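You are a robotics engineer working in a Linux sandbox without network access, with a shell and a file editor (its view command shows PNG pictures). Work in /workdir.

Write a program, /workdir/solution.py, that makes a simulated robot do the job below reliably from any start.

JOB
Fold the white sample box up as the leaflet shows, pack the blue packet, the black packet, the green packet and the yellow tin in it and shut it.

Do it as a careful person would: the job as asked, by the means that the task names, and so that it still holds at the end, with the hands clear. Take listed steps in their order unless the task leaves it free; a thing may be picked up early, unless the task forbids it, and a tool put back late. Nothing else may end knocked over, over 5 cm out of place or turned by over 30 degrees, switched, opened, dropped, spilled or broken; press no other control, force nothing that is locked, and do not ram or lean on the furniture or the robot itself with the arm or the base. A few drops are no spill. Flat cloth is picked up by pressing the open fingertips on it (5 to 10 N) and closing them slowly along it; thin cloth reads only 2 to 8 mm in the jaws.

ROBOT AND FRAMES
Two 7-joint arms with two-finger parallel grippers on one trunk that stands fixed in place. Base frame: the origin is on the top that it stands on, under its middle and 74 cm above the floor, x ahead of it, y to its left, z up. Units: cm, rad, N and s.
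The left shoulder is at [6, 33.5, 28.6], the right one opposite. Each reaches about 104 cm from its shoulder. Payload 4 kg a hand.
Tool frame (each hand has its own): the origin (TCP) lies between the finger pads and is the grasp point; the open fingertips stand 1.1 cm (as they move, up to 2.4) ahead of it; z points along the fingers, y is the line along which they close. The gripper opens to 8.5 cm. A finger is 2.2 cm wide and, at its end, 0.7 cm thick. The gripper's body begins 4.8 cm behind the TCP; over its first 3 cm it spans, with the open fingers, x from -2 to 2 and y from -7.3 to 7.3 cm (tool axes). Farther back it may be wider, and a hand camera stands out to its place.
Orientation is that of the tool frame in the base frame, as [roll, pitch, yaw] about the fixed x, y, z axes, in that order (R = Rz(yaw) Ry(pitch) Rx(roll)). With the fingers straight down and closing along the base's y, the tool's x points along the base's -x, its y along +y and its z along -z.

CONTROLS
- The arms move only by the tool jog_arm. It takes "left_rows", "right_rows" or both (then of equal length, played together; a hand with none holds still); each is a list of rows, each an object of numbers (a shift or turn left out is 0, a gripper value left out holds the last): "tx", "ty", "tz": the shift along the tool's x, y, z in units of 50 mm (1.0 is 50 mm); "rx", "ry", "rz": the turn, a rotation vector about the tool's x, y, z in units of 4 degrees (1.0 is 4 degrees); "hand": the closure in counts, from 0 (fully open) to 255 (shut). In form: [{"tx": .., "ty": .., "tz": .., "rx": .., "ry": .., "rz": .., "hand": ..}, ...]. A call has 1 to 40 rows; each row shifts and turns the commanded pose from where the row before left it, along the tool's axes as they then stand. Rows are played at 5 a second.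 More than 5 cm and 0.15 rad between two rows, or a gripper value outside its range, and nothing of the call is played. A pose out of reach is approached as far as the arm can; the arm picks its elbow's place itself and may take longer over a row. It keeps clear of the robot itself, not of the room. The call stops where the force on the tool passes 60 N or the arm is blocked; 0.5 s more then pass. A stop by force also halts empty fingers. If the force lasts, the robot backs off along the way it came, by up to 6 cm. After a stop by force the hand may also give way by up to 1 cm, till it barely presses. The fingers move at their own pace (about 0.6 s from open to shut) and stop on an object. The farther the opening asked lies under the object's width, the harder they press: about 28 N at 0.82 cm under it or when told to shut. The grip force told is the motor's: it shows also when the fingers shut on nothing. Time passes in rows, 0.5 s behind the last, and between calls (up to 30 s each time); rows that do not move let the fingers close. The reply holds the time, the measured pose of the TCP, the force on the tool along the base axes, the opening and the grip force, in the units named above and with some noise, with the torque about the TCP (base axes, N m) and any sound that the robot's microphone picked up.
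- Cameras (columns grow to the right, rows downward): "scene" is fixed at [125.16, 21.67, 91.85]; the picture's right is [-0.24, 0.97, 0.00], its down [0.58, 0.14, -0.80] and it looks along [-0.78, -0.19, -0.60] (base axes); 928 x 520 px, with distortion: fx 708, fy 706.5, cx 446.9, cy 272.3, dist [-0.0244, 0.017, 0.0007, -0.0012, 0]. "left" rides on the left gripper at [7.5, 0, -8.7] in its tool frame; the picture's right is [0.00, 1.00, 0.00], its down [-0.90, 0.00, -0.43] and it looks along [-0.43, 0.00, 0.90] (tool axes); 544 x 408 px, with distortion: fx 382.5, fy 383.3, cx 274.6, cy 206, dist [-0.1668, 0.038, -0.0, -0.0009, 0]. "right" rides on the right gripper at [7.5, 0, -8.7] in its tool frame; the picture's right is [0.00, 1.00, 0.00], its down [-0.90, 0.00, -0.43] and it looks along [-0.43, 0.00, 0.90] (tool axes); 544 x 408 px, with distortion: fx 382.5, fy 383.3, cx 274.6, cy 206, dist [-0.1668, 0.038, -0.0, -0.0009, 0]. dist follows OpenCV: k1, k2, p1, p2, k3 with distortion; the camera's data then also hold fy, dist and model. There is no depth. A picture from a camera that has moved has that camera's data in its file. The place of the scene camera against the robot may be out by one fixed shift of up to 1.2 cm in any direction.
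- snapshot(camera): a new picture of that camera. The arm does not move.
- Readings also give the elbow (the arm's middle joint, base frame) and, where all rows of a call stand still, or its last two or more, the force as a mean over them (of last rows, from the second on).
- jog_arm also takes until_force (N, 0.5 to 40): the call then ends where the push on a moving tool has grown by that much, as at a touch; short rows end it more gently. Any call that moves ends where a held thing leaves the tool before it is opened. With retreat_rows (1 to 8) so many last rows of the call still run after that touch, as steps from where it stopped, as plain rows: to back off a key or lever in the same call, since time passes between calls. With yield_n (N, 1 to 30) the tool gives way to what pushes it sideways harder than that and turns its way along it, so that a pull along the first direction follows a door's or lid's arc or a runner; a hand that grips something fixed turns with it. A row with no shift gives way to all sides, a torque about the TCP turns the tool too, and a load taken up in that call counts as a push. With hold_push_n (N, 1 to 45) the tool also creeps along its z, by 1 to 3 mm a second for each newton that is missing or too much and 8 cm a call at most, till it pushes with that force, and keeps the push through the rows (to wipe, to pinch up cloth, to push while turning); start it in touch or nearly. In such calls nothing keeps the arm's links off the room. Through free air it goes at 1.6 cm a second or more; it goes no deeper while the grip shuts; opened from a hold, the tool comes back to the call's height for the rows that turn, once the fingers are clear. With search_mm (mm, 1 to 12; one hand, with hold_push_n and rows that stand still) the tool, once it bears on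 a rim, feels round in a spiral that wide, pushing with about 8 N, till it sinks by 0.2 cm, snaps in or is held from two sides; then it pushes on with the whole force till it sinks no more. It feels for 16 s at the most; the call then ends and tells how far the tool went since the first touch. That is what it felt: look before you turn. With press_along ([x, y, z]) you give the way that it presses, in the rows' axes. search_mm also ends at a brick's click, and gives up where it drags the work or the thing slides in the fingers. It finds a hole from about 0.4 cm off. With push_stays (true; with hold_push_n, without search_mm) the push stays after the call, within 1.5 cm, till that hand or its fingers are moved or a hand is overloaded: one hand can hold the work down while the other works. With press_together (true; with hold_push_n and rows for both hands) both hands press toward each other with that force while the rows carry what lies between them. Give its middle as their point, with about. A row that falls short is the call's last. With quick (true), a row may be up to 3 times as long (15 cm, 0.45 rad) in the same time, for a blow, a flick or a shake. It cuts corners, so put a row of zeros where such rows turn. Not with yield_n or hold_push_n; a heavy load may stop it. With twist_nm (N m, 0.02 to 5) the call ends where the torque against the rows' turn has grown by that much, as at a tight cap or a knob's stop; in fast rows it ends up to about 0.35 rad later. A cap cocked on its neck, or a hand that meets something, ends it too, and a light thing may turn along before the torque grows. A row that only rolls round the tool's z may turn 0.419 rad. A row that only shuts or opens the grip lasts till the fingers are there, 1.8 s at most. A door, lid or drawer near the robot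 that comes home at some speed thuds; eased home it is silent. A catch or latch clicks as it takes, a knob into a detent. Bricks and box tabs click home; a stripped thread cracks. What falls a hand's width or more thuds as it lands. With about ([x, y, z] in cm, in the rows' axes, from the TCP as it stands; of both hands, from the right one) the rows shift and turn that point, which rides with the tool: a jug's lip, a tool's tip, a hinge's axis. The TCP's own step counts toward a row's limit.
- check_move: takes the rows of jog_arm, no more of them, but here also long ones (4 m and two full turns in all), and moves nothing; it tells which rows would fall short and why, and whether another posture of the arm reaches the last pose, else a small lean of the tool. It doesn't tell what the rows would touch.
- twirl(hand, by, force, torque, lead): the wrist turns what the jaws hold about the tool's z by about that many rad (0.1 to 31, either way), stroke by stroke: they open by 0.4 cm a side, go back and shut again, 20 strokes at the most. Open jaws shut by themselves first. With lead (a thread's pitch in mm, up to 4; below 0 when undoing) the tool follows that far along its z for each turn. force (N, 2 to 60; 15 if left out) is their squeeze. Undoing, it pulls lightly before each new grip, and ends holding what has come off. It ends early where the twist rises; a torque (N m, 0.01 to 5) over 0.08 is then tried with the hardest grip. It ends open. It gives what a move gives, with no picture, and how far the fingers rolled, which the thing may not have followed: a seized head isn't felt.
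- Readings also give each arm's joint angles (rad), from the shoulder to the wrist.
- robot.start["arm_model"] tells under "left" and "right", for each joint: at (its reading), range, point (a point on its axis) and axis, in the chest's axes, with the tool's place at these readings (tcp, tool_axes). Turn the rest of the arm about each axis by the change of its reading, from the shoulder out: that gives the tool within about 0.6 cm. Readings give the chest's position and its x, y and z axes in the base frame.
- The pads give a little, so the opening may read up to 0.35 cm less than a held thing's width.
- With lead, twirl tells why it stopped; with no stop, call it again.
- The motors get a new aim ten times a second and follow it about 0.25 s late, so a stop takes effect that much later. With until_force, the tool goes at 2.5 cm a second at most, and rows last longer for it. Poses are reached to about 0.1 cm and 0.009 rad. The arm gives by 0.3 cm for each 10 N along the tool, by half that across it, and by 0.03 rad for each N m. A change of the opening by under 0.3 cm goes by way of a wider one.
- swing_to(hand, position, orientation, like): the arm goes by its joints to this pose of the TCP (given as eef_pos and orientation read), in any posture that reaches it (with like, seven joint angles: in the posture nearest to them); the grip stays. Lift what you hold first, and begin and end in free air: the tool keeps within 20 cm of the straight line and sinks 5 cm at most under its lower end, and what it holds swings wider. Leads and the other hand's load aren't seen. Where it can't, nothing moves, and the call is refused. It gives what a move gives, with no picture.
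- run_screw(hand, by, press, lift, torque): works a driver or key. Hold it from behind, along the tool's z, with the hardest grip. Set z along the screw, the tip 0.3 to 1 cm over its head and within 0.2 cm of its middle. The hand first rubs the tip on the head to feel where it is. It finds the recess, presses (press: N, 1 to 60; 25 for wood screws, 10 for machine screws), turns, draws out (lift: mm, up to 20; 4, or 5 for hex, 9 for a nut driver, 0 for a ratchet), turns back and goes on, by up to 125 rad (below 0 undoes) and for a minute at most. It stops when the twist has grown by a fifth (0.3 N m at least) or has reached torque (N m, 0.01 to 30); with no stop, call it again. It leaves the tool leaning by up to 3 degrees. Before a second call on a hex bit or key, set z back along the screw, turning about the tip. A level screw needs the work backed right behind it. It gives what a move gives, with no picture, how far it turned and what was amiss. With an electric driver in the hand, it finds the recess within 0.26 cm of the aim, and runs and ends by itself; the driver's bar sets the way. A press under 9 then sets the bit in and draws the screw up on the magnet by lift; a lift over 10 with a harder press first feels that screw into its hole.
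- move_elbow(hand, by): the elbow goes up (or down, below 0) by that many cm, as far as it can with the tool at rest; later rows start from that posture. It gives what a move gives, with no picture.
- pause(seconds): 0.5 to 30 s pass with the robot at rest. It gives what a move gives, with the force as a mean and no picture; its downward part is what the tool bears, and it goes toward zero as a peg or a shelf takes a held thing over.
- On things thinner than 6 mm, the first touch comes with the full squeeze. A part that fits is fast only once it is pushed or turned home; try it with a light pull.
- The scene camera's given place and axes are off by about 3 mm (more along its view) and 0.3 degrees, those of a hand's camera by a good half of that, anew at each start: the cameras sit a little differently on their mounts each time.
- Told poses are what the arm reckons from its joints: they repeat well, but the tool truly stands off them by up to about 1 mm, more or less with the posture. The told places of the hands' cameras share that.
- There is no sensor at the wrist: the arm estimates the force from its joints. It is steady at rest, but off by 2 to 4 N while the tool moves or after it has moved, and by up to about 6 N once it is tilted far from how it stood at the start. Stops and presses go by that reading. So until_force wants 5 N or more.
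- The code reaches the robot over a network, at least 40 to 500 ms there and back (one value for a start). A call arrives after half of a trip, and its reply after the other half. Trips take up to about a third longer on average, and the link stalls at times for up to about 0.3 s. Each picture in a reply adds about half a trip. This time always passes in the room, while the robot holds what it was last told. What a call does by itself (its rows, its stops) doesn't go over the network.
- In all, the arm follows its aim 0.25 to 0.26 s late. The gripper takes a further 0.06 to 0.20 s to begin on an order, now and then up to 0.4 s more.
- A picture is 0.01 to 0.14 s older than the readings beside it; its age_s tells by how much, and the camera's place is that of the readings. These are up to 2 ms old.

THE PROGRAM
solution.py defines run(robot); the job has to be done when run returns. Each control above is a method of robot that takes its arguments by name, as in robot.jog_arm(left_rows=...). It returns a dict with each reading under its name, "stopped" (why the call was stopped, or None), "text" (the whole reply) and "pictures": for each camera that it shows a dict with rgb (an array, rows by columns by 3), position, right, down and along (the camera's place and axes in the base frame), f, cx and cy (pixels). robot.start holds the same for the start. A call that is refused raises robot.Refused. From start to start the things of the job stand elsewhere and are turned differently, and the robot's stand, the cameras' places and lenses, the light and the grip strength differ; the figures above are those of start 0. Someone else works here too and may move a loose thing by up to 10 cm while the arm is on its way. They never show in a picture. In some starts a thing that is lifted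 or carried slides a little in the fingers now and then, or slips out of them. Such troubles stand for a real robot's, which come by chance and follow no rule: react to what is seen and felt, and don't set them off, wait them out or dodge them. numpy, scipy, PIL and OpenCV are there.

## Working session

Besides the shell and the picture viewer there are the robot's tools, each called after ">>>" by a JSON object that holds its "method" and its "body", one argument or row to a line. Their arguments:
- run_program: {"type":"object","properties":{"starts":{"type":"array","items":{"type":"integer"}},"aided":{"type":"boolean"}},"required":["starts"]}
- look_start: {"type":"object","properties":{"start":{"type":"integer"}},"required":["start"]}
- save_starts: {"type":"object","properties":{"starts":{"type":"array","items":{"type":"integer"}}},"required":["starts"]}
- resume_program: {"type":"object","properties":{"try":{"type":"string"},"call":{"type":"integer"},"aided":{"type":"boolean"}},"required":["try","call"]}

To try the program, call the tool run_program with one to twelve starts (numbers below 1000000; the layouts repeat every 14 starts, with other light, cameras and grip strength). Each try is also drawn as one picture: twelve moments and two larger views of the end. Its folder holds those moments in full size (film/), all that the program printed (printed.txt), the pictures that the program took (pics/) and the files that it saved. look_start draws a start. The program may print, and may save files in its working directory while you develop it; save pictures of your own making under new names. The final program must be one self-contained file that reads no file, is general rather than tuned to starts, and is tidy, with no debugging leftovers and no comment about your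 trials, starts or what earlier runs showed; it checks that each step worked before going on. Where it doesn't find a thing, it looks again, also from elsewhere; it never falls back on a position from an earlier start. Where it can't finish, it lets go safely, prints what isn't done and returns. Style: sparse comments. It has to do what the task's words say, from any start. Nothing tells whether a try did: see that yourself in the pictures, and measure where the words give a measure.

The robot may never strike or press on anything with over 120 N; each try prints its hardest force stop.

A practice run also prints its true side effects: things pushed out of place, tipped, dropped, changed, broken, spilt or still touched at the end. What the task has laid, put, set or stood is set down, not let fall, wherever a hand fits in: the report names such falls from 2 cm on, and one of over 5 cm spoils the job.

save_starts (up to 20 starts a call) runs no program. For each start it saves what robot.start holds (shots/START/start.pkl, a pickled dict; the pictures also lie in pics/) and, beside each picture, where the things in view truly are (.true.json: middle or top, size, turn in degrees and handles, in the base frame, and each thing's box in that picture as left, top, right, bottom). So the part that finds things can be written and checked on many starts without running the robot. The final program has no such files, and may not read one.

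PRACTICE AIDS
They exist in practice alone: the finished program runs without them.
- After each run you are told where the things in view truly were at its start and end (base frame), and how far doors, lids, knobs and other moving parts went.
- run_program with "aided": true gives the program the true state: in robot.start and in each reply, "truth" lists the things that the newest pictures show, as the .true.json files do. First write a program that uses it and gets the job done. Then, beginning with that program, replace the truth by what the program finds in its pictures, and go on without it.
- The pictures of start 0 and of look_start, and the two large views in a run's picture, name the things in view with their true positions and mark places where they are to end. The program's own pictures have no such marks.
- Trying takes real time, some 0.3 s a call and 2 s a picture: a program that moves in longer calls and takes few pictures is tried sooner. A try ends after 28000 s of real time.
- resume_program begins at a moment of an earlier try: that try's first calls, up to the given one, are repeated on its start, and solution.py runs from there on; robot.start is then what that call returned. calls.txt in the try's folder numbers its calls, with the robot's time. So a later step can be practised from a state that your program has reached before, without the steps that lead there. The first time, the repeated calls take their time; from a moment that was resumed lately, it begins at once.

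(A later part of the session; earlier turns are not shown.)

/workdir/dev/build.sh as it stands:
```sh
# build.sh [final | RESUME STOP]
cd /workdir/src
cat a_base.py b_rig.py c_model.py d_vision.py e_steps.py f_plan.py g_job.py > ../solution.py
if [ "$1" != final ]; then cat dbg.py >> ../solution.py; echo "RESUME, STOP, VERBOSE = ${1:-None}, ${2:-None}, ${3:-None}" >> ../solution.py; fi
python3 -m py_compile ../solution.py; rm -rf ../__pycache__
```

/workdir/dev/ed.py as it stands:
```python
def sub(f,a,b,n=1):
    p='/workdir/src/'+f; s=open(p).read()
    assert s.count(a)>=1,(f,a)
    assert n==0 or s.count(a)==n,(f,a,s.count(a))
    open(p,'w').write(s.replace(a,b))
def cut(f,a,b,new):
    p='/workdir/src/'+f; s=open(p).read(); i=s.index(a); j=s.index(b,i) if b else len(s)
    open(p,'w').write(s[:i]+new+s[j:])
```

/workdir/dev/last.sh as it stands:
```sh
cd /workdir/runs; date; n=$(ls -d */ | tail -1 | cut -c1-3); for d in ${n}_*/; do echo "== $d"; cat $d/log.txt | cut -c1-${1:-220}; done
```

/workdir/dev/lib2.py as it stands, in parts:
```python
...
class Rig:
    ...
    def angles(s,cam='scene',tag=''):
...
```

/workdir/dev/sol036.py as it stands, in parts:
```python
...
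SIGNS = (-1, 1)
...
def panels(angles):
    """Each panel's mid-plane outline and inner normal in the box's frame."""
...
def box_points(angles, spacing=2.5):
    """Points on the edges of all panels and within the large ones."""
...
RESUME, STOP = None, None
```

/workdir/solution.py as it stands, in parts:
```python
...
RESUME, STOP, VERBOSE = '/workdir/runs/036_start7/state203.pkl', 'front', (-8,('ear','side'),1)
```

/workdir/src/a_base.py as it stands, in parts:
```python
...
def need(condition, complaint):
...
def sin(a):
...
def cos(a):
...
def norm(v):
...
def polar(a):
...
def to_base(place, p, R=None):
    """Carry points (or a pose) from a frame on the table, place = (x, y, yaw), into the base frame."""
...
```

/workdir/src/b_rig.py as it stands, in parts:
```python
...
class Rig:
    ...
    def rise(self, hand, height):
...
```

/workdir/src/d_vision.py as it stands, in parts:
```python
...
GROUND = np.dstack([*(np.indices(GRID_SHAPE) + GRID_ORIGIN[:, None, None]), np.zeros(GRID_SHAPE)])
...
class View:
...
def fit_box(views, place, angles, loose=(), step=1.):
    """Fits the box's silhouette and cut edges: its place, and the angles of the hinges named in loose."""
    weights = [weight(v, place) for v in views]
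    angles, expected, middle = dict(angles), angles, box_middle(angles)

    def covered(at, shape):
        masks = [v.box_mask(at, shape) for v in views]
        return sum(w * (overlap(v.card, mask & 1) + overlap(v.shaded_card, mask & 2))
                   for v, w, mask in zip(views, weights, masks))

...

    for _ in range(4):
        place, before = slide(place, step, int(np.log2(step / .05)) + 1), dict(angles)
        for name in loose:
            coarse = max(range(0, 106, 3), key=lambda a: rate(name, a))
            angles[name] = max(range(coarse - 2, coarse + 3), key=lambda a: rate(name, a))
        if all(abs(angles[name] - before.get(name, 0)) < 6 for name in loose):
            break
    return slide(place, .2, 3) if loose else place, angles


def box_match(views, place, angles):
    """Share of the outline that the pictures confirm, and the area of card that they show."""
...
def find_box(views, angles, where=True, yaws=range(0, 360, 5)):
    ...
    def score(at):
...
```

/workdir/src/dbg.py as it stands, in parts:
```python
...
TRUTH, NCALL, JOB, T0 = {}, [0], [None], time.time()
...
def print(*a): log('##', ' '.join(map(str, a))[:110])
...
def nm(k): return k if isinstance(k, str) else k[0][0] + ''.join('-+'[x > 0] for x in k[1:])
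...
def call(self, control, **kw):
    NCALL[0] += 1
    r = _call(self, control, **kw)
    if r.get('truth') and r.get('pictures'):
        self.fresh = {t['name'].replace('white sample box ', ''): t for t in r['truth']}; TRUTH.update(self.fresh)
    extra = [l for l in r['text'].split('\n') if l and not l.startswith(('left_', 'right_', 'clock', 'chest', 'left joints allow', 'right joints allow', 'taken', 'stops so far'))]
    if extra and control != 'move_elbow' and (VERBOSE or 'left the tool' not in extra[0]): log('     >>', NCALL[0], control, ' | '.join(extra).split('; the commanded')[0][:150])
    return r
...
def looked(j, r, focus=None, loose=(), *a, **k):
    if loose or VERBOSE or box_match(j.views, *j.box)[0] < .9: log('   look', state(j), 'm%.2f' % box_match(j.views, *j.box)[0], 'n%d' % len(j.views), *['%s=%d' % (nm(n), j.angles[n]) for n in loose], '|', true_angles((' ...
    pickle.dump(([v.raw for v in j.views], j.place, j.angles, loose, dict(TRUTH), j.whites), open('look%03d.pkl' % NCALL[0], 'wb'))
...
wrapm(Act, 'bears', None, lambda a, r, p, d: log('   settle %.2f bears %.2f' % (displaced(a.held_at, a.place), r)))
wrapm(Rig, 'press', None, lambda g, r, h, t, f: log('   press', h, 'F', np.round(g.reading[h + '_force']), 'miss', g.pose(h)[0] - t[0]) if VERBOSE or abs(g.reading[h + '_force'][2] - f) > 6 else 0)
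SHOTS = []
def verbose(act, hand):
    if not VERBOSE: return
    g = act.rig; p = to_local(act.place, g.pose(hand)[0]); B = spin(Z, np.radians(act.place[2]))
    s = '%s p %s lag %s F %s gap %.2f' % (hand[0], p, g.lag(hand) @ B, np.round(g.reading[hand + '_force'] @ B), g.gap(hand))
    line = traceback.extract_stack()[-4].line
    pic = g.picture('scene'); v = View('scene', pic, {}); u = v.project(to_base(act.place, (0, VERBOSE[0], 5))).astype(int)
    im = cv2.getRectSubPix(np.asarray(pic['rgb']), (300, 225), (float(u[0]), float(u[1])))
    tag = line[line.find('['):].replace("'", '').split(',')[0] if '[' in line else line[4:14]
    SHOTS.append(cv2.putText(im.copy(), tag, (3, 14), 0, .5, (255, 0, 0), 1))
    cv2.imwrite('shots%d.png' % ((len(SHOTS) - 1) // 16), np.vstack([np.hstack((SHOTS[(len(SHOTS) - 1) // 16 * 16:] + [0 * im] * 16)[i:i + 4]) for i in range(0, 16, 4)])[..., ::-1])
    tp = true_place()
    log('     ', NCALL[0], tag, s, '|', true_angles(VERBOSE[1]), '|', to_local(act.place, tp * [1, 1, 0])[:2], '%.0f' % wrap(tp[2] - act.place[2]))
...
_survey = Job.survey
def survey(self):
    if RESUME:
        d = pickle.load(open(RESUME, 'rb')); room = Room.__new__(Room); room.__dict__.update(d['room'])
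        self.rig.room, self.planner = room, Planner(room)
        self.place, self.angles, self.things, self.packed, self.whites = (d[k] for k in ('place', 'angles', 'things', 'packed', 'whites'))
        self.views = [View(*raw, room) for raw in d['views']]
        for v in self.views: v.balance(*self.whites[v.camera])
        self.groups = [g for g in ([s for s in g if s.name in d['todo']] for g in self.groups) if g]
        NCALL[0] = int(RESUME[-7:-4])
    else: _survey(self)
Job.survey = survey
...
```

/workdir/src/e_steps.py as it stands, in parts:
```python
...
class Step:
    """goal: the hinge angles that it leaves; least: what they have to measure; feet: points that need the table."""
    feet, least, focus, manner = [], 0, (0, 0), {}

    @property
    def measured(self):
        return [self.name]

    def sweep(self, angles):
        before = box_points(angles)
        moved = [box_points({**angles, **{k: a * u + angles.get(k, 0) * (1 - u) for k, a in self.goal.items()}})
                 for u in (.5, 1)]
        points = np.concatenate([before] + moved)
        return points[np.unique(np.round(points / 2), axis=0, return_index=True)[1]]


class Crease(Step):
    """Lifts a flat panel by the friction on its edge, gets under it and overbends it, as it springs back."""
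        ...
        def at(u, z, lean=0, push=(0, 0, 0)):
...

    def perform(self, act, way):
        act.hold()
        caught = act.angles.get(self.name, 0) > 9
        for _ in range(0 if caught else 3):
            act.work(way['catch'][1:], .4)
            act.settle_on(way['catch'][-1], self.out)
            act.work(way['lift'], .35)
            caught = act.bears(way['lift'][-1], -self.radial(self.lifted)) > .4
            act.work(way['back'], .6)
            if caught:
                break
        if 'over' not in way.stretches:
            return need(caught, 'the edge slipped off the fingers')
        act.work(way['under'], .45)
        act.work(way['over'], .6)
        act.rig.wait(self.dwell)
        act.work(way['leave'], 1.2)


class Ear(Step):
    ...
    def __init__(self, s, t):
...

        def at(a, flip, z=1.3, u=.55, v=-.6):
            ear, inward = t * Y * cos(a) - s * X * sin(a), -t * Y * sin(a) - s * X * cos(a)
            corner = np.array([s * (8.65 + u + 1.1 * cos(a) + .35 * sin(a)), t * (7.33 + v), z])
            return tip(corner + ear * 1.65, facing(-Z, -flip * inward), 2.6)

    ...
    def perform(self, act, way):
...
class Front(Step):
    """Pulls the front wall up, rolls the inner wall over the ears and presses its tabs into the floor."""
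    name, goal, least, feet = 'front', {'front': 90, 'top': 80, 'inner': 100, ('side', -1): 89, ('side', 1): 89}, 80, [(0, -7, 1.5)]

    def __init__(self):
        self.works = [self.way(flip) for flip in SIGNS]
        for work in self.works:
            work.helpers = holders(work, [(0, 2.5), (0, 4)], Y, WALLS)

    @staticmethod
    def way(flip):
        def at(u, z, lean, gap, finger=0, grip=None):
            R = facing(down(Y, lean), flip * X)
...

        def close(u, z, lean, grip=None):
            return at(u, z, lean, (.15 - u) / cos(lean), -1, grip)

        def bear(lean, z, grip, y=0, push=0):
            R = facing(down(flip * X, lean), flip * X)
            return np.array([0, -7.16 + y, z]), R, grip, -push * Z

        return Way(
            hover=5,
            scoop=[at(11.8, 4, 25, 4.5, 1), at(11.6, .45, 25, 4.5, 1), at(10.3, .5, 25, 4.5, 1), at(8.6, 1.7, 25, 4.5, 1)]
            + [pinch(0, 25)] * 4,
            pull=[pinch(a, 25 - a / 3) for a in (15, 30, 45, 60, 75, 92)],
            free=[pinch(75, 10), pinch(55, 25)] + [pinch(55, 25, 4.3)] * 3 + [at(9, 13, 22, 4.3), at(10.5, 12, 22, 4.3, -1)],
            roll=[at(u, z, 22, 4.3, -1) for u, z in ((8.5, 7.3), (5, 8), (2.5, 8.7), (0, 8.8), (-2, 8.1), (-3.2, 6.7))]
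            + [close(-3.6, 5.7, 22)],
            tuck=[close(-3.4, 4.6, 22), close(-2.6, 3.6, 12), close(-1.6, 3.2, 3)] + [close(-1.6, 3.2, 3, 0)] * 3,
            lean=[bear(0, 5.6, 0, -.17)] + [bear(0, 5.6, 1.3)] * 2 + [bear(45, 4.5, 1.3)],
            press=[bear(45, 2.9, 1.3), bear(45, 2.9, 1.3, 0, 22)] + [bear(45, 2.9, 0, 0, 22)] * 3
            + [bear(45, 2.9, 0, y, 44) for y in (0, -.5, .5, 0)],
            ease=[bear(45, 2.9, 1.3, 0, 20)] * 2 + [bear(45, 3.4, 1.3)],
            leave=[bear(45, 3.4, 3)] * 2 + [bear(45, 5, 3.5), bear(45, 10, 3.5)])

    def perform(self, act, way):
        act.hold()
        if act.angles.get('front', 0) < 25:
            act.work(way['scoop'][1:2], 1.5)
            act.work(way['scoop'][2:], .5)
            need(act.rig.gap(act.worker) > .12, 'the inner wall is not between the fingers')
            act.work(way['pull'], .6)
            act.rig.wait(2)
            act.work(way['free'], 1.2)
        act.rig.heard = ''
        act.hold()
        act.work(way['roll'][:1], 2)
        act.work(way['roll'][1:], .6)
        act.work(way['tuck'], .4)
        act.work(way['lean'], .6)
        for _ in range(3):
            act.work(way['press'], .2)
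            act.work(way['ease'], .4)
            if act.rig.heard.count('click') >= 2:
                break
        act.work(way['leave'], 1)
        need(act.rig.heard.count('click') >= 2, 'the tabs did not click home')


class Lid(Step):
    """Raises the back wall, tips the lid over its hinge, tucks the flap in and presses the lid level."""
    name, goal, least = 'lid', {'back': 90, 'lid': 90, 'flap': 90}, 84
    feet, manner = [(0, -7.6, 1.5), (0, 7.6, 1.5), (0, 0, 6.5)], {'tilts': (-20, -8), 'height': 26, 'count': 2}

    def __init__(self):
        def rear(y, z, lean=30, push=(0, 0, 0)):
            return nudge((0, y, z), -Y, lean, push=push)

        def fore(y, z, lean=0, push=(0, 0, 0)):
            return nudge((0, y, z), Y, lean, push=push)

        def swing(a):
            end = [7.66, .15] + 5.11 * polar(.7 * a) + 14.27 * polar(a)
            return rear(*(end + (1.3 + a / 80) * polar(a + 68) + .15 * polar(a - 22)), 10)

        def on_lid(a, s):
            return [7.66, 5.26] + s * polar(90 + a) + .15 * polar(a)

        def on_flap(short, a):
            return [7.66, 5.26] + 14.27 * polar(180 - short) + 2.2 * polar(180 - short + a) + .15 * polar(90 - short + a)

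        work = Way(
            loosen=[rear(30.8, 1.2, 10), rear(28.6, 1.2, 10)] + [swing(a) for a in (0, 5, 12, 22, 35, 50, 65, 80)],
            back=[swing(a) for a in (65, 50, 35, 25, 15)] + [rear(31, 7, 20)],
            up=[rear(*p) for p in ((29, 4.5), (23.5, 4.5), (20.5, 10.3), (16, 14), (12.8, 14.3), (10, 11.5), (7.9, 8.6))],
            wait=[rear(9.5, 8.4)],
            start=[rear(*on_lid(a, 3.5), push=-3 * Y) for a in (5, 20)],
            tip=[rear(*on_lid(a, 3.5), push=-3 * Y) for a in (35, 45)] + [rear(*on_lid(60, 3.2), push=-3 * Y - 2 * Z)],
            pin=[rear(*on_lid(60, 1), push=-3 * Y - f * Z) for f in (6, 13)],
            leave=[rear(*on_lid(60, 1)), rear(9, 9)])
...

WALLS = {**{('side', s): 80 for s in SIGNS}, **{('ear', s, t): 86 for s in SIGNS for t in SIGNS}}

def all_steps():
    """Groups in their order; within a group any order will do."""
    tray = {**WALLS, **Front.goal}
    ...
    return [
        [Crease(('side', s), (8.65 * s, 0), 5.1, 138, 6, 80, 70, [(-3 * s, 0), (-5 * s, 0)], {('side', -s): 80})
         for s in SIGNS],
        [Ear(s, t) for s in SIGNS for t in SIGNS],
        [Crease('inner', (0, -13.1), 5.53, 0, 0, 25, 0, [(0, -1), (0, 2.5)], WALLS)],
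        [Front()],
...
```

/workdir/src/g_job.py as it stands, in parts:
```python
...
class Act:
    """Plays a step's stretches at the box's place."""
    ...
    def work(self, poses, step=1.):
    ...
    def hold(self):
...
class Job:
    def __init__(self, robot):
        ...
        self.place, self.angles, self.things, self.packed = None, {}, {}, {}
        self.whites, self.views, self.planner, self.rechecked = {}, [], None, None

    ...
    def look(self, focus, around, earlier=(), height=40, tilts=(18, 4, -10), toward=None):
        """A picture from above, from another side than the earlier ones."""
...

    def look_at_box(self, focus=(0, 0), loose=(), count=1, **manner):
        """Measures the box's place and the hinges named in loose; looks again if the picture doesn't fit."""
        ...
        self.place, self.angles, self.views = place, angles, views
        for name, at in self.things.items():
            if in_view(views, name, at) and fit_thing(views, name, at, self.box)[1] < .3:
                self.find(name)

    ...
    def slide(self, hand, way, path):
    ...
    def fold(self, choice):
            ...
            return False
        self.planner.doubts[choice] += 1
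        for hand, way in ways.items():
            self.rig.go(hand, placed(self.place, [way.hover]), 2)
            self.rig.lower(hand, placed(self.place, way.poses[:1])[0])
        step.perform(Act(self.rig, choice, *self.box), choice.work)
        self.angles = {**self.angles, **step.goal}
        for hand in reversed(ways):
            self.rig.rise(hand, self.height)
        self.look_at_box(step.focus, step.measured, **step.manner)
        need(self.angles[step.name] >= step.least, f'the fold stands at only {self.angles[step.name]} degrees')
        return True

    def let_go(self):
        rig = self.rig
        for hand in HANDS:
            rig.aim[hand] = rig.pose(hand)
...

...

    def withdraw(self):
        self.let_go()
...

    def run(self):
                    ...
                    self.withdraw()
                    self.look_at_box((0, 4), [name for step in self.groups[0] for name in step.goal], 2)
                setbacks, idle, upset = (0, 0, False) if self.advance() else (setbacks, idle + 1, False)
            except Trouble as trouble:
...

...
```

>>> {"method": "resume_program", "body": {
  "try": "036_start7",
  "call": 203,
  "aided": true
}}

```text
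start 7: the program ran to its end; ended at 684 s after 45 calls; force stops 0; side effects: none; picture: runs/038_start7/film.png
truly, at the start (base frame, cm): white sample box middle [52.2, 13.5, 0.2], turned 177.0 degrees; blue packet middle [45.0, 42.5, 1.0], turned 176.0 degrees; white sample box inside top [52.2, 13.3, 0.3], turned 177.0 degrees; black packet middle [42.9, 56.3, 0.9], turned 22.0 degrees; green packet middle [53.5, 51.1, 1.0], turned 156.0 degrees; yellow tin middle [61.8, 44.5, 0.9], turned -1.0 degrees; white sample box right back ear middle [40.5, 3.9, 0.2], turned to 0.0 degrees (shut 90.0, open 0.0); leaflet middle [16.5, -5.2, 13.3], turned 90.0 degrees; white sample box right lid wing middle [41.1, -6.2, 0.2], turned to 0.0 degrees (shut 90.0, open 0.0); white sample box right side middle [41.0, 14.0, 0.2], turned to -0.0 degrees (shut 90.0, open 0.0); white sample box back wall middle [51.7, 3.3, 0.2], turned to -0.0 degrees (shut 90.0, open 0.0); white sample box lid middle [51.2, -6.4, 0.2], turned to -0.0 degrees (shut 90.0, open 0.0); white sample box inner wall middle [53.0, 29.4, 0.2], turned to -0.0 degrees (shut 90.0, open 0.0); white sample box right front ear middle [41.5, 24.3, 0.2], turned to -0.0 degrees (shut 90.0, open 0.0); white sample box wall top middle [52.9, 26.6, 0.2], turned to -0.0 degrees (shut 90.0, open 0.0); white sample box lid flap middle [50.8, -15.6, 0.2], turned to 0.0 degrees (shut 90.0, open 0.0)
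truly, at the end (base frame, cm): white sample box middle [50.8, 35.1, 0.2], turned 169.0 degrees; blue packet middle [37.9, -14.0, 1.0], turned -180.0 degrees; white sample box inside top [50.7, 34.9, 0.3], turned 169.0 degrees; black packet middle [42.9, 56.3, 0.9], turned 22.0 degrees; green packet middle [30.1, 37.9, 1.0], turned 0.0 degrees; yellow tin middle [36.0, 47.9, 0.9], turned -1.0 degrees; white sample box wall top middle [52.2, 42.3, 5.3], turned to 79.0 degrees (shut 90.0, open 0.0); white sample box right side middle [42.2, 36.8, 2.7], turned to 88.8 degrees (shut 90.0, open 0.0); black nozzle holder middle [37.0, -43.0, 2.6], turned -90.0 degrees; white sample box right back ear middle [43.5, 28.8, 2.8], turned to 85.1 degrees (shut 90.0, open 0.0); white sample box inner wall middle [52.1, 41.9, 2.9], turned to 100.0 degrees (shut 90.0, open 0.0); white sample box front wall middle [52.3, 42.6, 2.7], turned to 89.6 degrees (shut 90.0, open 0.0); red suction cup middle [43.0, -34.0, 0.9], turned -90.0 degrees; green seal ring middle [49.0, -43.0, 1.5], turned -90.0 degrees; seal rest middle [49.0, -43.0, 0.8], turned 90.0 degrees; white sample box left back ear middle [55.0, 26.6, 2.8], turned to 86.6 degrees (shut 90.0, open 0.0)
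truly, parts that move: white sample box right back ear turns from 90 (shut) to 0 (open) degrees: 0 at the start, -3 to 154.1 on the way, 85.1 at the end; white sample box right lid wing turns from 90 (shut) to 0 (open) degrees: 0 at the start, 0 to 0.3 on the way, 0.2 at the end; white sample box right side turns from 90 (shut) to 0 (open) degrees: -0 at the start, -0 to 136 on the way, 88.8 at the end; white sample box back wall turns from 90 (shut) to 0 (open) degrees: -0 at the start, -0.2 to 0.6 on the way, 0.1 at the end; white sample box lid turns from 90 (shut) to 0 (open) degrees: -0 at the start, -0.2 to 0.1 on the way, -0.1 at the end; white sample box inner wall turns from 90 (shut) to 0 (open) degrees: -0 at the start, -0 to 122.3 on the way, 100 at the end; white sample box right front ear turns from 90 (shut) to 0 (open) degrees: -0 at the start, -3 to 155.8 on the way, 89.6 at the end; white sample box wall top turns from 90 (shut) to 0 (open) degrees: -0 at the start, -0 to 79.1 on the way, 79 at the end
```

```bash
cd /workdir; sh dev/last.sh 190
```

```text
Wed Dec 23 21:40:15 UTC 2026
== 038_start7/
[203 576s 379r] FOLD front left 1 3
   press right F [-1. -8. 31.] miss [-0.11 -0.29 -0.09]
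      214 [scoop][1:2] l p [ -0.14 -18.02   3.39] lag [ 0.14 -0.11 -0.04] F [-3. -0.  0.] gap 4.51 | iw=10 wt=8 | [0.16 0.29] 0
      216 [scoop][2:] l p [ -0.08 -14.89   4.51] lag [ 0.08 -0.18  0.02] F [-2.  1.  1.] gap 0.29 | fw=6 iw=35 wt=24 | [0.06 0.28] 0
      218 [pull] l p [-0.05 -7.24  9.96] lag [ 0.05 -0.02  0.12] F [ 1. -2. -9.] gap 0.32 | fw=88 iw=4 wt=4 | [0.08 0.18] 0
      221 [free] l p [  0.02 -20.79  13.2 ] lag [-0.02 -0.18  0.02] F [-1. -0. -2.] gap 4.29 | fw=47 iw=11 wt=6 | [0.08 0.18] 0
   press right F [ 0. -4. 28.] miss [-0.04 -0.16 -0.13]
      224 [roll][:1] l p [ -0.04 -18.78   8.51] lag [ 0.04 -0.19  0.01] F [-2. -1. -0.] gap 4.29 | fw=47 iw=11 wt=6 | [0.08 0.18] 0
      226 [roll][1:] l p [-0.08 -6.74  7.47] lag [ 0.08 -0.02 -0.47] F [ 2. -2. 10.] gap 4.16 | fw=93 iw=37 wt=42 | [0.08 0.18] 0
      228 [tuck] l p [-0.11 -6.26  7.73] lag [ 0.11 -0.8  -2.18] F [15. 13. 45.] gap 2.85 | fw=92 iw=81 wt=16 | [0.08 0.18] -1
      230 [lean] l p [-0.56 -6.98  4.69] lag [ 0.56 -0.18 -0.19] F [-8. -2.  4.] gap 1.60 | fw=90 iw=122 wt=44 | [0.1  0.08] 0
      232 [press] l p [-0.35 -7.28  2.74] lag [ 0.85  0.37 -2.26] F [10. -7. 41.] gap 0.93 | fw=90 iw=112 wt=68 | [0.1  0.08] 0
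      234 [ease] l p [-0.08 -7.1   3.07] lag [ 0.08 -0.06  0.33] F [-0.  0. -4.] gap 1.41 | fw=90 iw=109 wt=66 | [0.1  0.08] 0
      236 [press] l p [-0.34 -7.21  2.72] lag [ 0.85  0.32 -2.22] F [-2. -2. 50.] gap 1.09 | fw=90 iw=109 wt=70 | [0.1  0.08] 0
      238 [ease] l p [-0.19 -7.32  3.11] lag [0.19 0.16 0.29] F [-2. -4. -1.] gap 0.93 | fw=90 iw=112 wt=64 | [0.1  0.08] 0
      240 [press] l p [-0.33 -7.26  2.7 ] lag [ 0.84  0.37 -2.2 ] F [ 1. -3. 48.] gap 0.96 | fw=90 iw=105 wt=76 | [0.08 0.18] 0
     >> 241 jog_arm heard: click, click
      242 [ease] l p [-0.19 -7.15  2.94] lag [ 0.19 -0.01  0.46] F [-1. -0. -1.] gap 1.28 | fw=90 iw=100 wt=79 | [0.08 0.18] 0
      244 [leave] l p [-0.14 -7.16  9.68] lag [0.14 0.   0.32] F [-0. -0. -1.] gap 3.49 | fw=90 iw=100 wt=79 | [0.1  0.08] 0
   look at [ 51.   35.3 168.7] err [-0.21 -0.24] -0.3 m0.99 n1 front=90 | fw=90 iw=100 wt=79
## The box is folded, packed and shut.
END 496r fw=90 iw=100 lbe=87 lfe=90 ls=89 rbe=85 rfe=90 rs=89 wt=79
```

```bash
cd /workdir; ls runs | tail -3; ls runs/038_start7
```

```text
036_start7
037_start7
038_start7
calls.txt
film
film.png
log.txt
look247.pkl
pics
printed.txt
shots0.png
solution.py
state203.pkl
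state247.pkl
```

View /workdir/runs/038_start7/shots0.png

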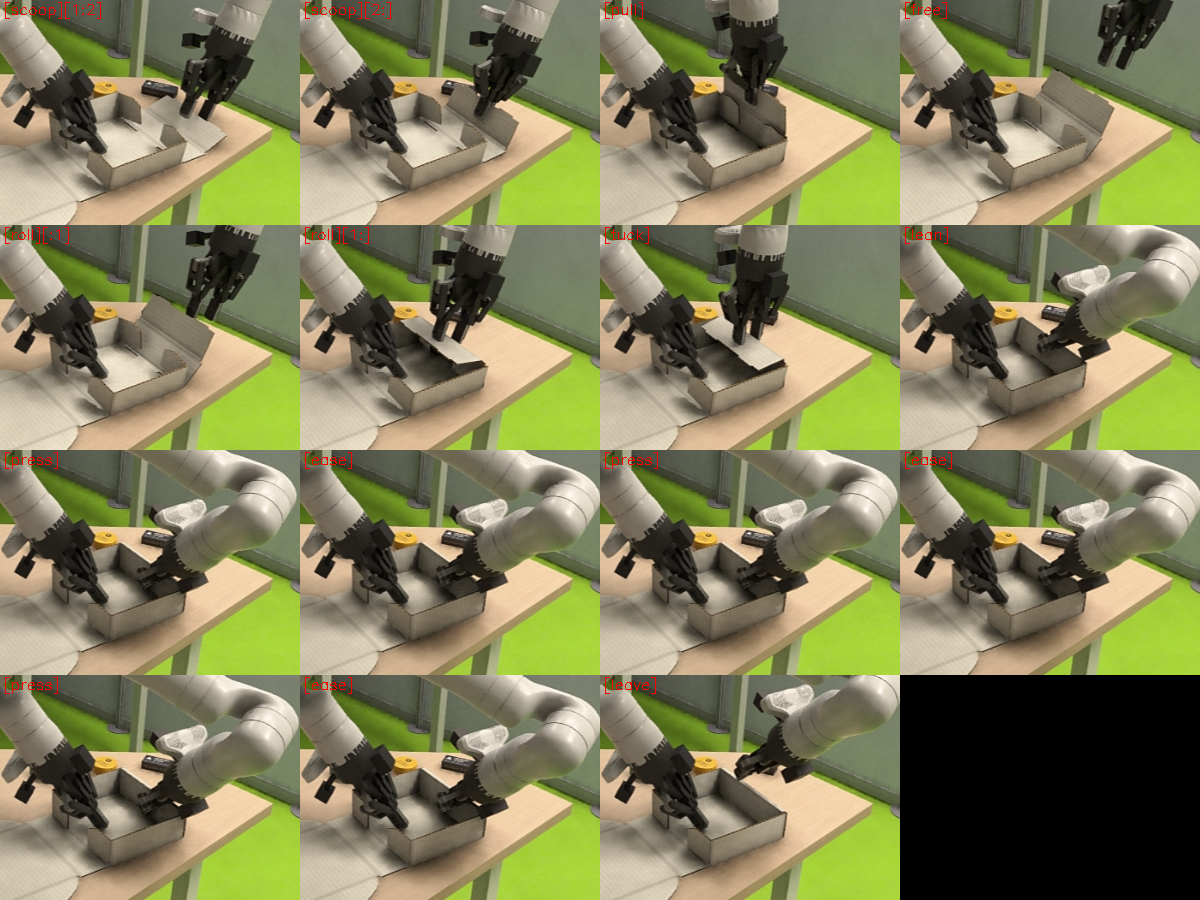

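```bash
cd /workdir/src; cat > e.py <<'EOF'
exec(open('../dev/ed.py').read())
cut('e_steps.py', "        def close(u, z, lean, grip=None):", "        def bear(", "")
cut('e_steps.py', "            roll=[at(u, z, 22, 4.3, -1)", "    def perform(self, act, way):\n        act.hold()\n        if act.angles.get('front'", """            roll=[at(u, z, 22, 4.3, -1) for u, z in ((8.5, 7.3), (5, 8), (2.5, 8.7), (0, 8.8), (-2, 8.1), (-3.2, 6.7))],
            tuck=[at(.35, z, lean, 3.9, 1) for z, lean in ((4.3, 22), (3, 12), (2.4, 0))],
            close=[at(.35, 2.4, 0, gap, 1) for gap in (3.1, 2.3, 1.5)],
            lean=[bear(0, 4.7, 1.5), bear(45, 4, 1.5), bear(45, 3.5, 1.5)],
            press=[bear(45, 3.5, .5)] * 3 + [bear(45, 2.9, .5, y, 32) for y in (0, -.4, .4, 0)],
            harder=[bear(45, 2.9, 0, 0, 32)] * 2 + [bear(45, 2.9, 0, y, 44) for y in (0, -.5, .5, 0)],
            ease=[bear(45, 2.9, 1.5, 0, 12)] * 2 + [bear(45, 3.5, 1.5)],
            leave=[bear(45, 3.5, 3)] * 2 + [bear(45, 5, 3.5), bear(45, 10, 3.5)])

""")
cut('e_steps.py', "        act.work(way['tuck'], .4)\n        act.work(way['lean']", "        act.work(way['leave'], 1)\n        need(act.rig.heard", """        act.work(way['tuck'], .4)
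        act.work(way['close'], .2)
        act.work(way['lean'], .6)
        for _ in range(3):
            act.work(way['press'], .25)
            act.work(way['harder'], .25)
            act.work(way['ease'], .4)
            if act.rig.heard.count('click') >= 2:
                break
""")
sub('dbg.py', "        NCALL[0] = int(RESUME[-7:-4])", "        NCALL[0] = int(RESUME[-7:-4])\n        if VERBOSE and len(VERBOSE) > 3: stay = Job.box_stayed; Job.box_stayed = lambda j, h: (stay(j, h), setattr(j, 'place', j.place + to_base((0, 0, j.place[2]), VERBOSE[3])))[0]")
EOF
python3 e.py; sh ../dev/build.sh "'/workdir/runs/036_start7/state203.pkl'" "'front'" "(-8,('back',),1)"
```

```text
(no output)
```

>>> {"method": "resume_program", "body": {
  "try": "036_start7",
  "call": 203,
  "aided": true
}}

```text
start 7: the program ran to its end; ended at 739 s after 61 calls; force stops 0; side effects: none; picture: runs/039_start7/film.png
truly, at the start (base frame, cm): white sample box middle [52.2, 13.5, 0.2], turned 177.0 degrees; blue packet middle [45.0, 42.5, 1.0], turned 176.0 degrees; white sample box inside top [52.2, 13.3, 0.3], turned 177.0 degrees; black packet middle [42.9, 56.3, 0.9], turned 22.0 degrees; green packet middle [53.5, 51.1, 1.0], turned 156.0 degrees; yellow tin middle [61.8, 44.5, 0.9], turned -1.0 degrees; white sample box right back ear middle [40.5, 3.9, 0.2], turned to 0.0 degrees (shut 90.0, open 0.0); leaflet middle [16.5, -5.2, 13.3], turned 90.0 degrees; white sample box right lid wing middle [41.1, -6.2, 0.2], turned to 0.0 degrees (shut 90.0, open 0.0); white sample box right side middle [41.0, 14.0, 0.2], turned to -0.0 degrees (shut 90.0, open 0.0); white sample box back wall middle [51.7, 3.3, 0.2], turned to -0.0 degrees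 (shut 90.0, open 0.0); white sample box lid middle [51.2, -6.4, 0.2], turned to -0.0 degrees (shut 90.0, open 0.0); white sample box inner wall middle [53.0, 29.4, 0.2], turned to -0.0 degrees (shut 90.0, open 0.0); white sample box right front ear middle [41.5, 24.3, 0.2], turned to -0.0 degrees (shut 90.0, open 0.0); white sample box wall top middle [52.9, 26.6, 0.2], turned to -0.0 degrees (shut 90.0, open 0.0); white sample box lid flap middle [50.8, -15.6, 0.2], turned to 0.0 degrees (shut 90.0, open 0.0)
truly, at the end (base frame, cm): white sample box middle [50.5, 35.7, 0.2], turned 169.0 degrees; blue packet middle [37.9, -14.0, 1.0], turned -180.0 degrees; white sample box inside top [50.5, 35.5, 0.3], turned 169.0 degrees; black packet middle [42.9, 56.3, 0.9], turned 22.0 degrees; green packet middle [30.1, 37.9, 1.0], turned 0.0 degrees; yellow tin middle [36.0, 47.9, 0.9], turned -1.0 degrees; white sample box inner wall middle [52.1, 43.9, 5.7], turned to 53.1 degrees (shut 90.0, open 0.0); white sample box right side middle [41.6, 37.4, 2.7], turned to 79.9 degrees (shut 90.0, open 0.0); white sample box right front ear middle [45.9, 44.3, 3.2], turned to 85.2 degrees (shut 90.0, open 0.0); black nozzle holder middle [37.0, -43.0, 2.6], turned -90.0 degrees; white sample box wall top middle [52.6, 46.3, 4.5], turned to 53.3 degrees (shut 90.0, open 0.0); white sample box right back ear middle [42.9, 29.5, 3.2], turned to 84.9 degrees (shut 90.0, open 0.0); red suction cup middle [43.0, -34.0, 0.9], turned -90.0 degrees; green seal ring middle [49.0, -43.0, 1.5], turned -90.0 degrees; white sample box front wall middle [52.3, 44.8, 2.2], turned to 51.1 degrees (shut 90.0, open 0.0); seal rest middle [49.0, -43.0, 0.8], turned 90.0 degrees
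truly, parts that move: white sample box right back ear turns from 90 (shut) to 0 (open) degrees: 0 at the start, 0 to 85.2 on the way, 84.9 at the end; white sample box right lid wing turns from 90 (shut) to 0 (open) degrees: 0 at the start, 0 to 0.2 on the way, 0.2 at the end; white sample box right side turns from 90 (shut) to 0 (open) degrees: -0 at the start, -0 to 89.3 on the way, 79.9 at the end; white sample box back wall turns from 90 (shut) to 0 (open) degrees: -0 at the start, -0.7 to 1.6 on the way, 0 at the end; white sample box lid turns from 90 (shut) to 0 (open) degrees: -0 at the start, -0.2 to -0 on the way, -0 at the end; white sample box inner wall turns from 90 (shut) to 0 (open) degrees: -0 at the start, -0 to 93.8 on the way, 53.1 at the end; white sample box right front ear turns from 90 (shut) to 0 (open) degrees: -0 at the start, -0 to 106.2 on the way, 85.2 at the end; white sample box wall top turns from 90 (shut) to 0 (open) degrees: -0 at the start, -0 to 91.6 on the way, 53.3 at the end
```

```bash
cd /workdir; sh dev/last.sh 190 | tail -n +9
```

```text
   press right F [-0. -5. 29.] miss [-0.11 -0.13 -0.1 ]
      224 [roll][:1] l p [ -0.06 -18.93   8.61] lag [ 0.06 -0.04 -0.09] F [-1.  0. -0.] gap 4.29 | fw=46 iw=12 lfe=87 ls=80 rfe=86 rs=80 wt=7 | [0.08 0.18] -1
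      226 [roll][1:] l p [-0.03 -7.36  8.16] lag [ 0.03  0.09 -0.24] F [-1. -2.  4.] gap 4.32 | fw=93 iw=35 lfe=108 ls=80 rfe=106 rs=79 wt=30 | [0.08 0.18] -1
      228 [tuck] l p [-0.16 -6.06  5.01] lag [ 0.16  0.   -0.37] F [-1. -1.  9.] gap 5.57 | fw=84 iw=81 lfe=89 ls=80 rfe=88 rs=80 wt=20 | [0.08 0.18] -1
      230 [close] l p [-0.13 -6.99  4.97] lag [ 0.13 -0.27 -0.16] F [-1.  3.  6.] gap 4.93 | fw=78 iw=77 lfe=87 ls=80 rfe=87 rs=80 wt=25 | [0.08 0.18] -1
     >> 231 jog_arm stopped in row 6 (left hand): the held thing left the tool
      233 [lean] l p [ 0.15 -7.13  3.85] lag [-0.15 -0.03 -0.35] F [ 5.  1. 10.] gap 6.56 | fw=83 iw=86 lfe=89 ls=86 rfe=89 rs=86 wt=35 | [-0.22  0.12] -2
      235 [press] l p [-0.02 -6.55  2.53] lag [ 0.38 -0.42 -1.37] F [ 4. 10. 28.] gap 6.14 | fw=89 iw=70 lfe=90 ls=89 rfe=90 rs=89 wt=92 | [-0.2   0.02] -2
      237 [harder] l p [-0.1  -6.6   2.43] lag [ 0.62 -0.28 -1.91] F [ 3.  8. 40.] gap 6.21 | fw=89 iw=70 lfe=90 ls=89 rfe=90 rs=89 wt=92 | [-0.29  0.  ] -2
      239 [ease] l p [-0.03 -7.08  3.56] lag [ 0.03 -0.08 -0.06] F [-2.  2.  4.] gap 4.99 | fw=89 iw=82 lfe=90 ls=89 rfe=90 rs=89 wt=84 | [ 0.18 -0.82] -1
      241 [press] l p [ 0.01 -7.17  2.63] lag [ 0.35  0.2  -1.47] F [ 2.  0. 28.] gap 5.70 | fw=89 iw=82 lfe=90 ls=89 rfe=90 rs=89 wt=83 | [ 0.18 -0.82] -1
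      243 [harder] l p [-0.07 -7.2   2.54] lag [ 0.59  0.32 -2.03] F [ 3.  1. 40.] gap 5.73 | fw=89 iw=82 lfe=90 ls=89 rfe=90 rs=89 wt=84 | [ 0.18 -0.82] -1
      245 [ease] l p [-0.03 -7.13  3.44] lag [ 0.03 -0.03  0.06] F [-3.  2. -0.] gap 4.64 | fw=90 iw=88 lfe=92 ls=89 rfe=92 rs=88 wt=78 | [ 0.51 -0.96] -2
      247 [press] l p [-0.08 -7.19  2.69] lag [ 0.45  0.22 -1.54] F [ 0. -0. 29.] gap 4.99 | fw=90 iw=89 lfe=92 ls=88 rfe=92 rs=88 wt=78 | [ 0.61 -0.94] -2
      249 [harder] l p [-0.14 -7.2   2.6 ] lag [ 0.67  0.32 -2.1 ] F [-2.  0. 40.] gap 4.93 | fw=90 iw=89 lfe=92 ls=88 rfe=92 rs=88 wt=77 | [ 0.61 -0.94] -2
      251 [ease] l p [ 0.09 -7.36  3.32] lag [-0.09  0.2   0.18] F [ 2. -4. -3.] gap 1.82 | fw=89 iw=94 lfe=90 ls=88 rfe=90 rs=88 wt=76 | [ 0.59 -0.33] 0
      253 [leave] l p [ 0.02 -7.07  9.94] lag [-0.02 -0.09  0.06] F [-2. -1. -1.] gap 3.55 | fw=51 iw=53 lfe=85 ls=81 rfe=85 rs=80 wt=53 | [ 0.54 -0.55] 0
## Setback: the tabs did not click home
   look at [ 50.5  35.7 169.3] err [ 0.03 -0.07] 0.3 m0.98 n2 front=73 top=0 inner=24 s-=80 s+=82 | fw=51 iw=53 wt=53
## The box is folded, packed and shut.
END 156r fw=51 iw=53 lbe=86 lfe=85 ls=81 rbe=85 rfe=85 rs=80 wt=53
```

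View /workdir/runs/039_start7/shots0.png

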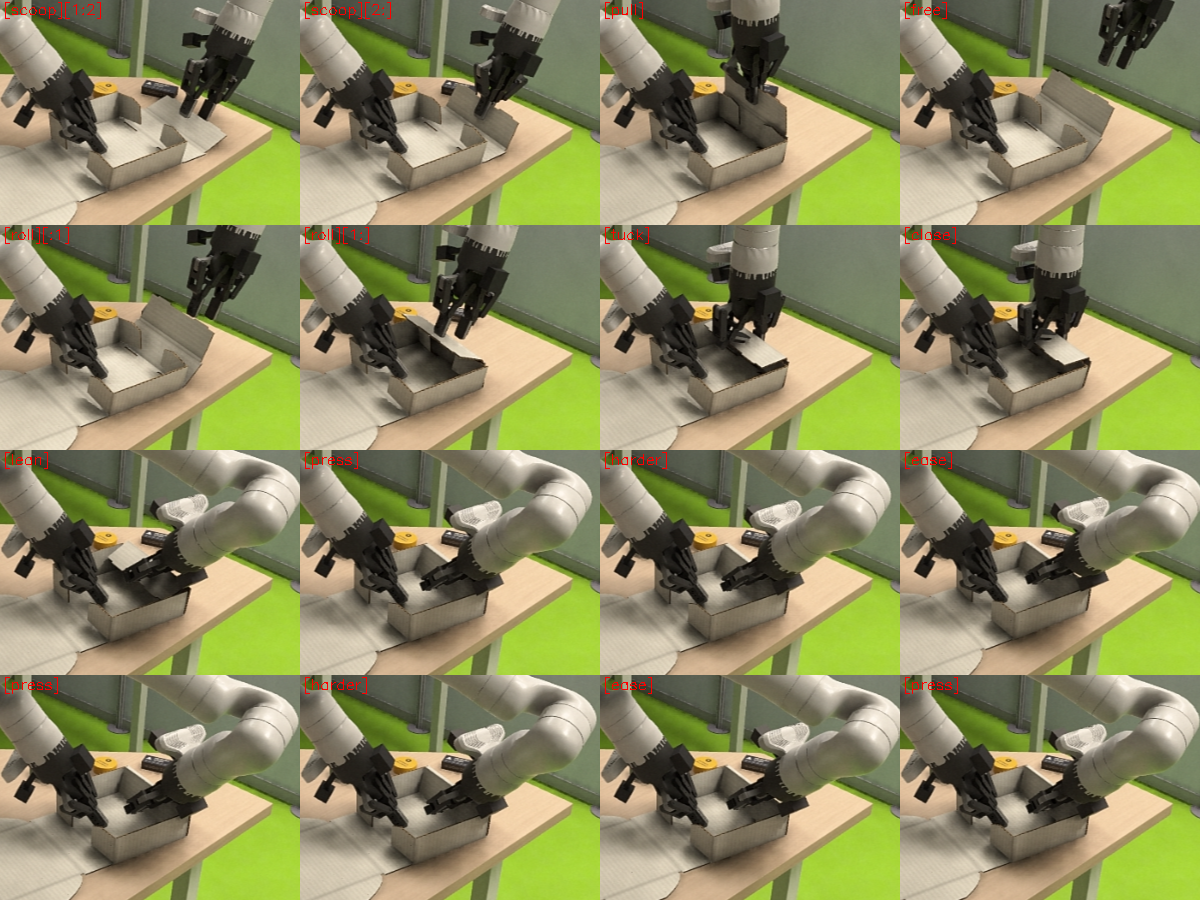

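```bash
cd /workdir/src; cat > e.py <<'EOF'
exec(open('../dev/ed.py').read())
sub('e_steps.py', "5.1, 138, 6, 80, 70, [(-3 * s, 0), (-5 * s, 0)], {('side', -s): 80})", "5.1, 153, 5, 88, 80, [(-3 * s, 0), (-5 * s, 0)], {('side', -s): 88})")
sub('e_steps.py', "{('side', s): 80 for s in SIGNS}", "{('side', s): 88 for s in SIGNS}")
sub('e_steps.py', ", ('side', -1): 89, ('side', 1): 89}", "}")
sub('e_steps.py', "z=1.3, u=.55, v=-.6", "z=1.3, u=.4, v=-.6")
sub('e_steps.py', '''    """goal: the hinge angles that it leaves; least: what they have to measure; feet: points that need the table."""
    feet, least, focus, manner = [], 0, (0, 0), {}

    @property
    def measured(self):
        return [self.name]
''', '''    """goal: the hinge angles that it leaves; least: what its own hinge has to measure then;
    halfway: shapes that a failure may leave; feet: points that need the table under them, and by how much."""
    feet, least, halfway, focus, manner = [], 0, [], (0, 0), {}
''')
sub('e_steps.py', """    def __init__(self):
        self.works = [self.way(flip)""", """    halfway = [{'front': 47, 'top': 7, 'inner': 11}, {'front': 51, 'top': 40, 'inner': 62}]

    def __init__(self):
        self.works = [self.way(flip)""")
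sub('e_steps.py', "[(0, -7, 1.5)]\n\n    halfway", "[(0, -7, 1.5)]\n    halfway")
sub('e_steps.py', "'height': 26, 'count': 2}\n", "'height': 26, 'count': 2}\n    halfway = [{'back': 25, 'lid': 10}, {'back': 52, 'lid': 15}, {'back': 52, 'lid': 52}, {'back': 85, 'lid': 60}]\n")
sub('e_steps.py', "(1.3 + a / 80) * polar(a + 68) + .15 * polar(a - 22)), 10)", "(1.3 + a / 80) * polar(a + 85)), 6, -2 * (Y * cos(a) + Z * sin(a)))")
sub('e_steps.py', "loosen=[rear(30.8, 1.2, 10), rear(28.6, 1.2, 10)]", "loosen=[rear(30.8, 1.2, 6), rear(28.6, 1.2, 6)]")
sub('e_steps.py', "Crease('inner', (0, -13.1), 5.53, 0, 0, 25, 0,", "Crease('inner', (0, -13.1), 5.53, 0, 0, 18, 0,")
sub('d_vision.py', '''"""Fits the box's silhouette and cut edges: its place, and the angles of the hinges named in loose."""''',
 '''"""Fits the box's silhouette and cut edges: its place, the angles of the hinges named in loose, and a score."""''')
sub('d_vision.py', "    return slide(place, .2, 3) if loose else place, angles\n", "    place = slide(place, .2, 3) if loose else place\n    return place, angles, covered(place, panels(angles))\n")
cut('g_job.py', "    def look_at_box(", "        for name, at in self.things.items():\n            if in_view", '''    def look_at_box(self, focus=(0, 0), loose=(), shapes=(), count=1, **manner):
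        """Measures the box's place and the hinges named in loose, and tells its shape from the other ones given."""
        def fit(place):
            fits = [fit_box(views, place, angles) for angles in (self.angles, *shapes)]
            best = max(fits, key=lambda fit: fit[2] + 4 * (fit is fits[0]))
            place, angles, _ = fit_box(views, *best[:2], loose, .4) if loose else best
            return box_match(views, place, angles)[0], place, angles

        views = []
        for _ in range(count + 2):
            views.append(self.look(to_base(self.place, (*focus, 0)), to_base(self.place, box_points(self.angles, 8)),
                                   views, toward=lambda side: abs(side[:2] @ polar(self.place[2])), **manner))
            if len(views) < count:
                continue
            best = fit(self.place)
            if best[0] < .85:
                near = norm(GROUND[..., :2] - self.place[:2]) < 16
                moved = fit(find_box(views, best[2], near, self.place[2] + np.arange(-60, 61, 5)))
                best = moved if moved[0] > best[0] + .05 else best
            if best[0] >= .85:
                break
        need(best[0] > .75, 'the box does not look as it should')
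        self.place, self.angles, self.views = *best[1:], views
''')
cut('g_job.py', "        step.perform(Act(", "    def let_go", '''        step.perform(Act(self.rig, choice, *self.box), choice.work)
        for hand in reversed(ways):
            self.rig.rise(hand, self.height)
        before, self.angles = self.angles, {**self.angles, **step.goal}
        self.look_at_box(step.focus, [step.name], [{**before, **shape} for shape in [{}] + step.halfway], **step.manner)
        need(all(self.angles.get(name, 0) >= min(step.least, angle - 5) for name, angle in step.goal.items() if step.least),
             f'the fold stands at only {self.angles[step.name]} degrees')
        self.angles = {**before, **step.goal}
        return True

''')
sub('g_job.py', """                    self.look_at_box((0, 4), [name for step in self.groups[0] for name in step.goal], 2)
""", """                    self.take_stock()
""")
sub('g_job.py', """    def withdraw(self):""", '''    def take_stock(self):
        """After a setback: how far has the last fold come?"""
        step = self.last
        if not step or step not in self.groups[0]:
            return self.look_at_box((0, 4), count=2)
        flat = {name: 0 for name in step.goal}
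        self.look_at_box(step.focus, [step.name], [{**self.angles, **shape} for shape in (flat, step.goal, *step.halfway)], 2)

    def withdraw(self):''')
sub('g_job.py', "self.whites, self.views, self.planner, self.rechecked = {}, [], None, None", "self.whites, self.views, self.planner, self.rechecked, self.last = {}, [], None, None, None")
sub('g_job.py', "        self.planner.doubts[choice] += 1\n", "        self.planner.doubts[choice] += 1\n        self.last = step\n")
sub('dbg.py', "    if not VERBOSE: return\n", "    if not VERBOSE or JOB[0].last.name not in VERBOSE[0]: return\n")
sub('dbg.py', "(0, VERBOSE[0], 5)", "(0, -8 if JOB[0].last.name == 'front' else 8, 5)")
sub('dbg.py', "def survey(self):\n", "def survey(self):\n    JOB[0] = self\n")
sub('dbg.py', "if VERBOSE or abs(g.reading[h + '_force'][2] - f) > 6", "if abs(g.reading[h + '_force'][2] - f) > 6")
sub('dbg.py', "(VERBOSE or 'left the tool' not in extra[0])", "'left the tool' not in extra[0]")
sub('dbg.py', "if loose or VERBOSE or box_match", "if loose or box_match")
sub('dbg.py', "'%s=%d' % (nm(n), j.angles[n])", "'%s=%d' % (nm(n), j.angles.get(n, 0))")
EOF
python3 e.py; sh ../dev/build.sh None None "(('front','lid'),('back ear','wing'),99)"; cd ../dev; python3 - <<'EOF'
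exec(open('off.py').read())
for g in all_steps():
    for s in g: print(s.name,[len(w.helpers) for w in s.works][:3],end='; ')
EOF
python3 t4.py 10 4
```

```text
('side', -1) [25]; ('side', 1) [25]; ('ear', -1, -1) [25, 25]; ('ear', -1, 1) [21, 21]; ('ear', 1, -1) [25, 25]; ('ear', 1, 1) [21, 21]; inner [25]; front [5, 5]; ('wing', -1) [10]; ('wing', 1) [10]; flap [23]; blue packet [1, 1, 1]; black packet [1, 1, 1]; green packet [1, 1, 1]; yellow tin [1, 1, 1]; lid [2]; 10 
   MOVE [ 32  -3 145] n=11 grips=1 2s hit=['blu', 'gre', 'yel']: s+R2.4 s-L2.3 e-+R2.5 e--L2.3 e++R2.0 e+-L2.0 innL2.5 
   MOVE [ 40   5 125] n=5 grips=1 5s hit=[]: froL1.7 w+R2.3 w-L2.1 flaL0.6 bluL2.5 blaL2.5 greL2.5 yelL2.5 
   MOVE [  40    5 -175] n=7 grips=1 4s hit=[]: lidR2.5
4 
   MOVE [ 21 -32  43] n=3 grips=1 1s hit=[]: s+L2.3 
   MOVE [ 41 -32  73] n=11 grips=1 7s hit=['blu', 'gre']: s-R1.7 e+-R2.3 e--R2.3 
   MOVE [  41  -36 -137] n=16 grips=1 8s hit=['bla']: e++R2.5 e-+R2.4 innL2.5 
   MOVE [ 33 -48 -17] n=13 grips=1 4s hit=['yel']: froR1.6 w-L2.4 flaL1.9 w+R1.2 bluR2.4 blaR2.5 greR2.5 yelR2.4 
   MOVE [ 41 -38  43] n=9 grips=1 3s hit=[]: lidL1.6
```

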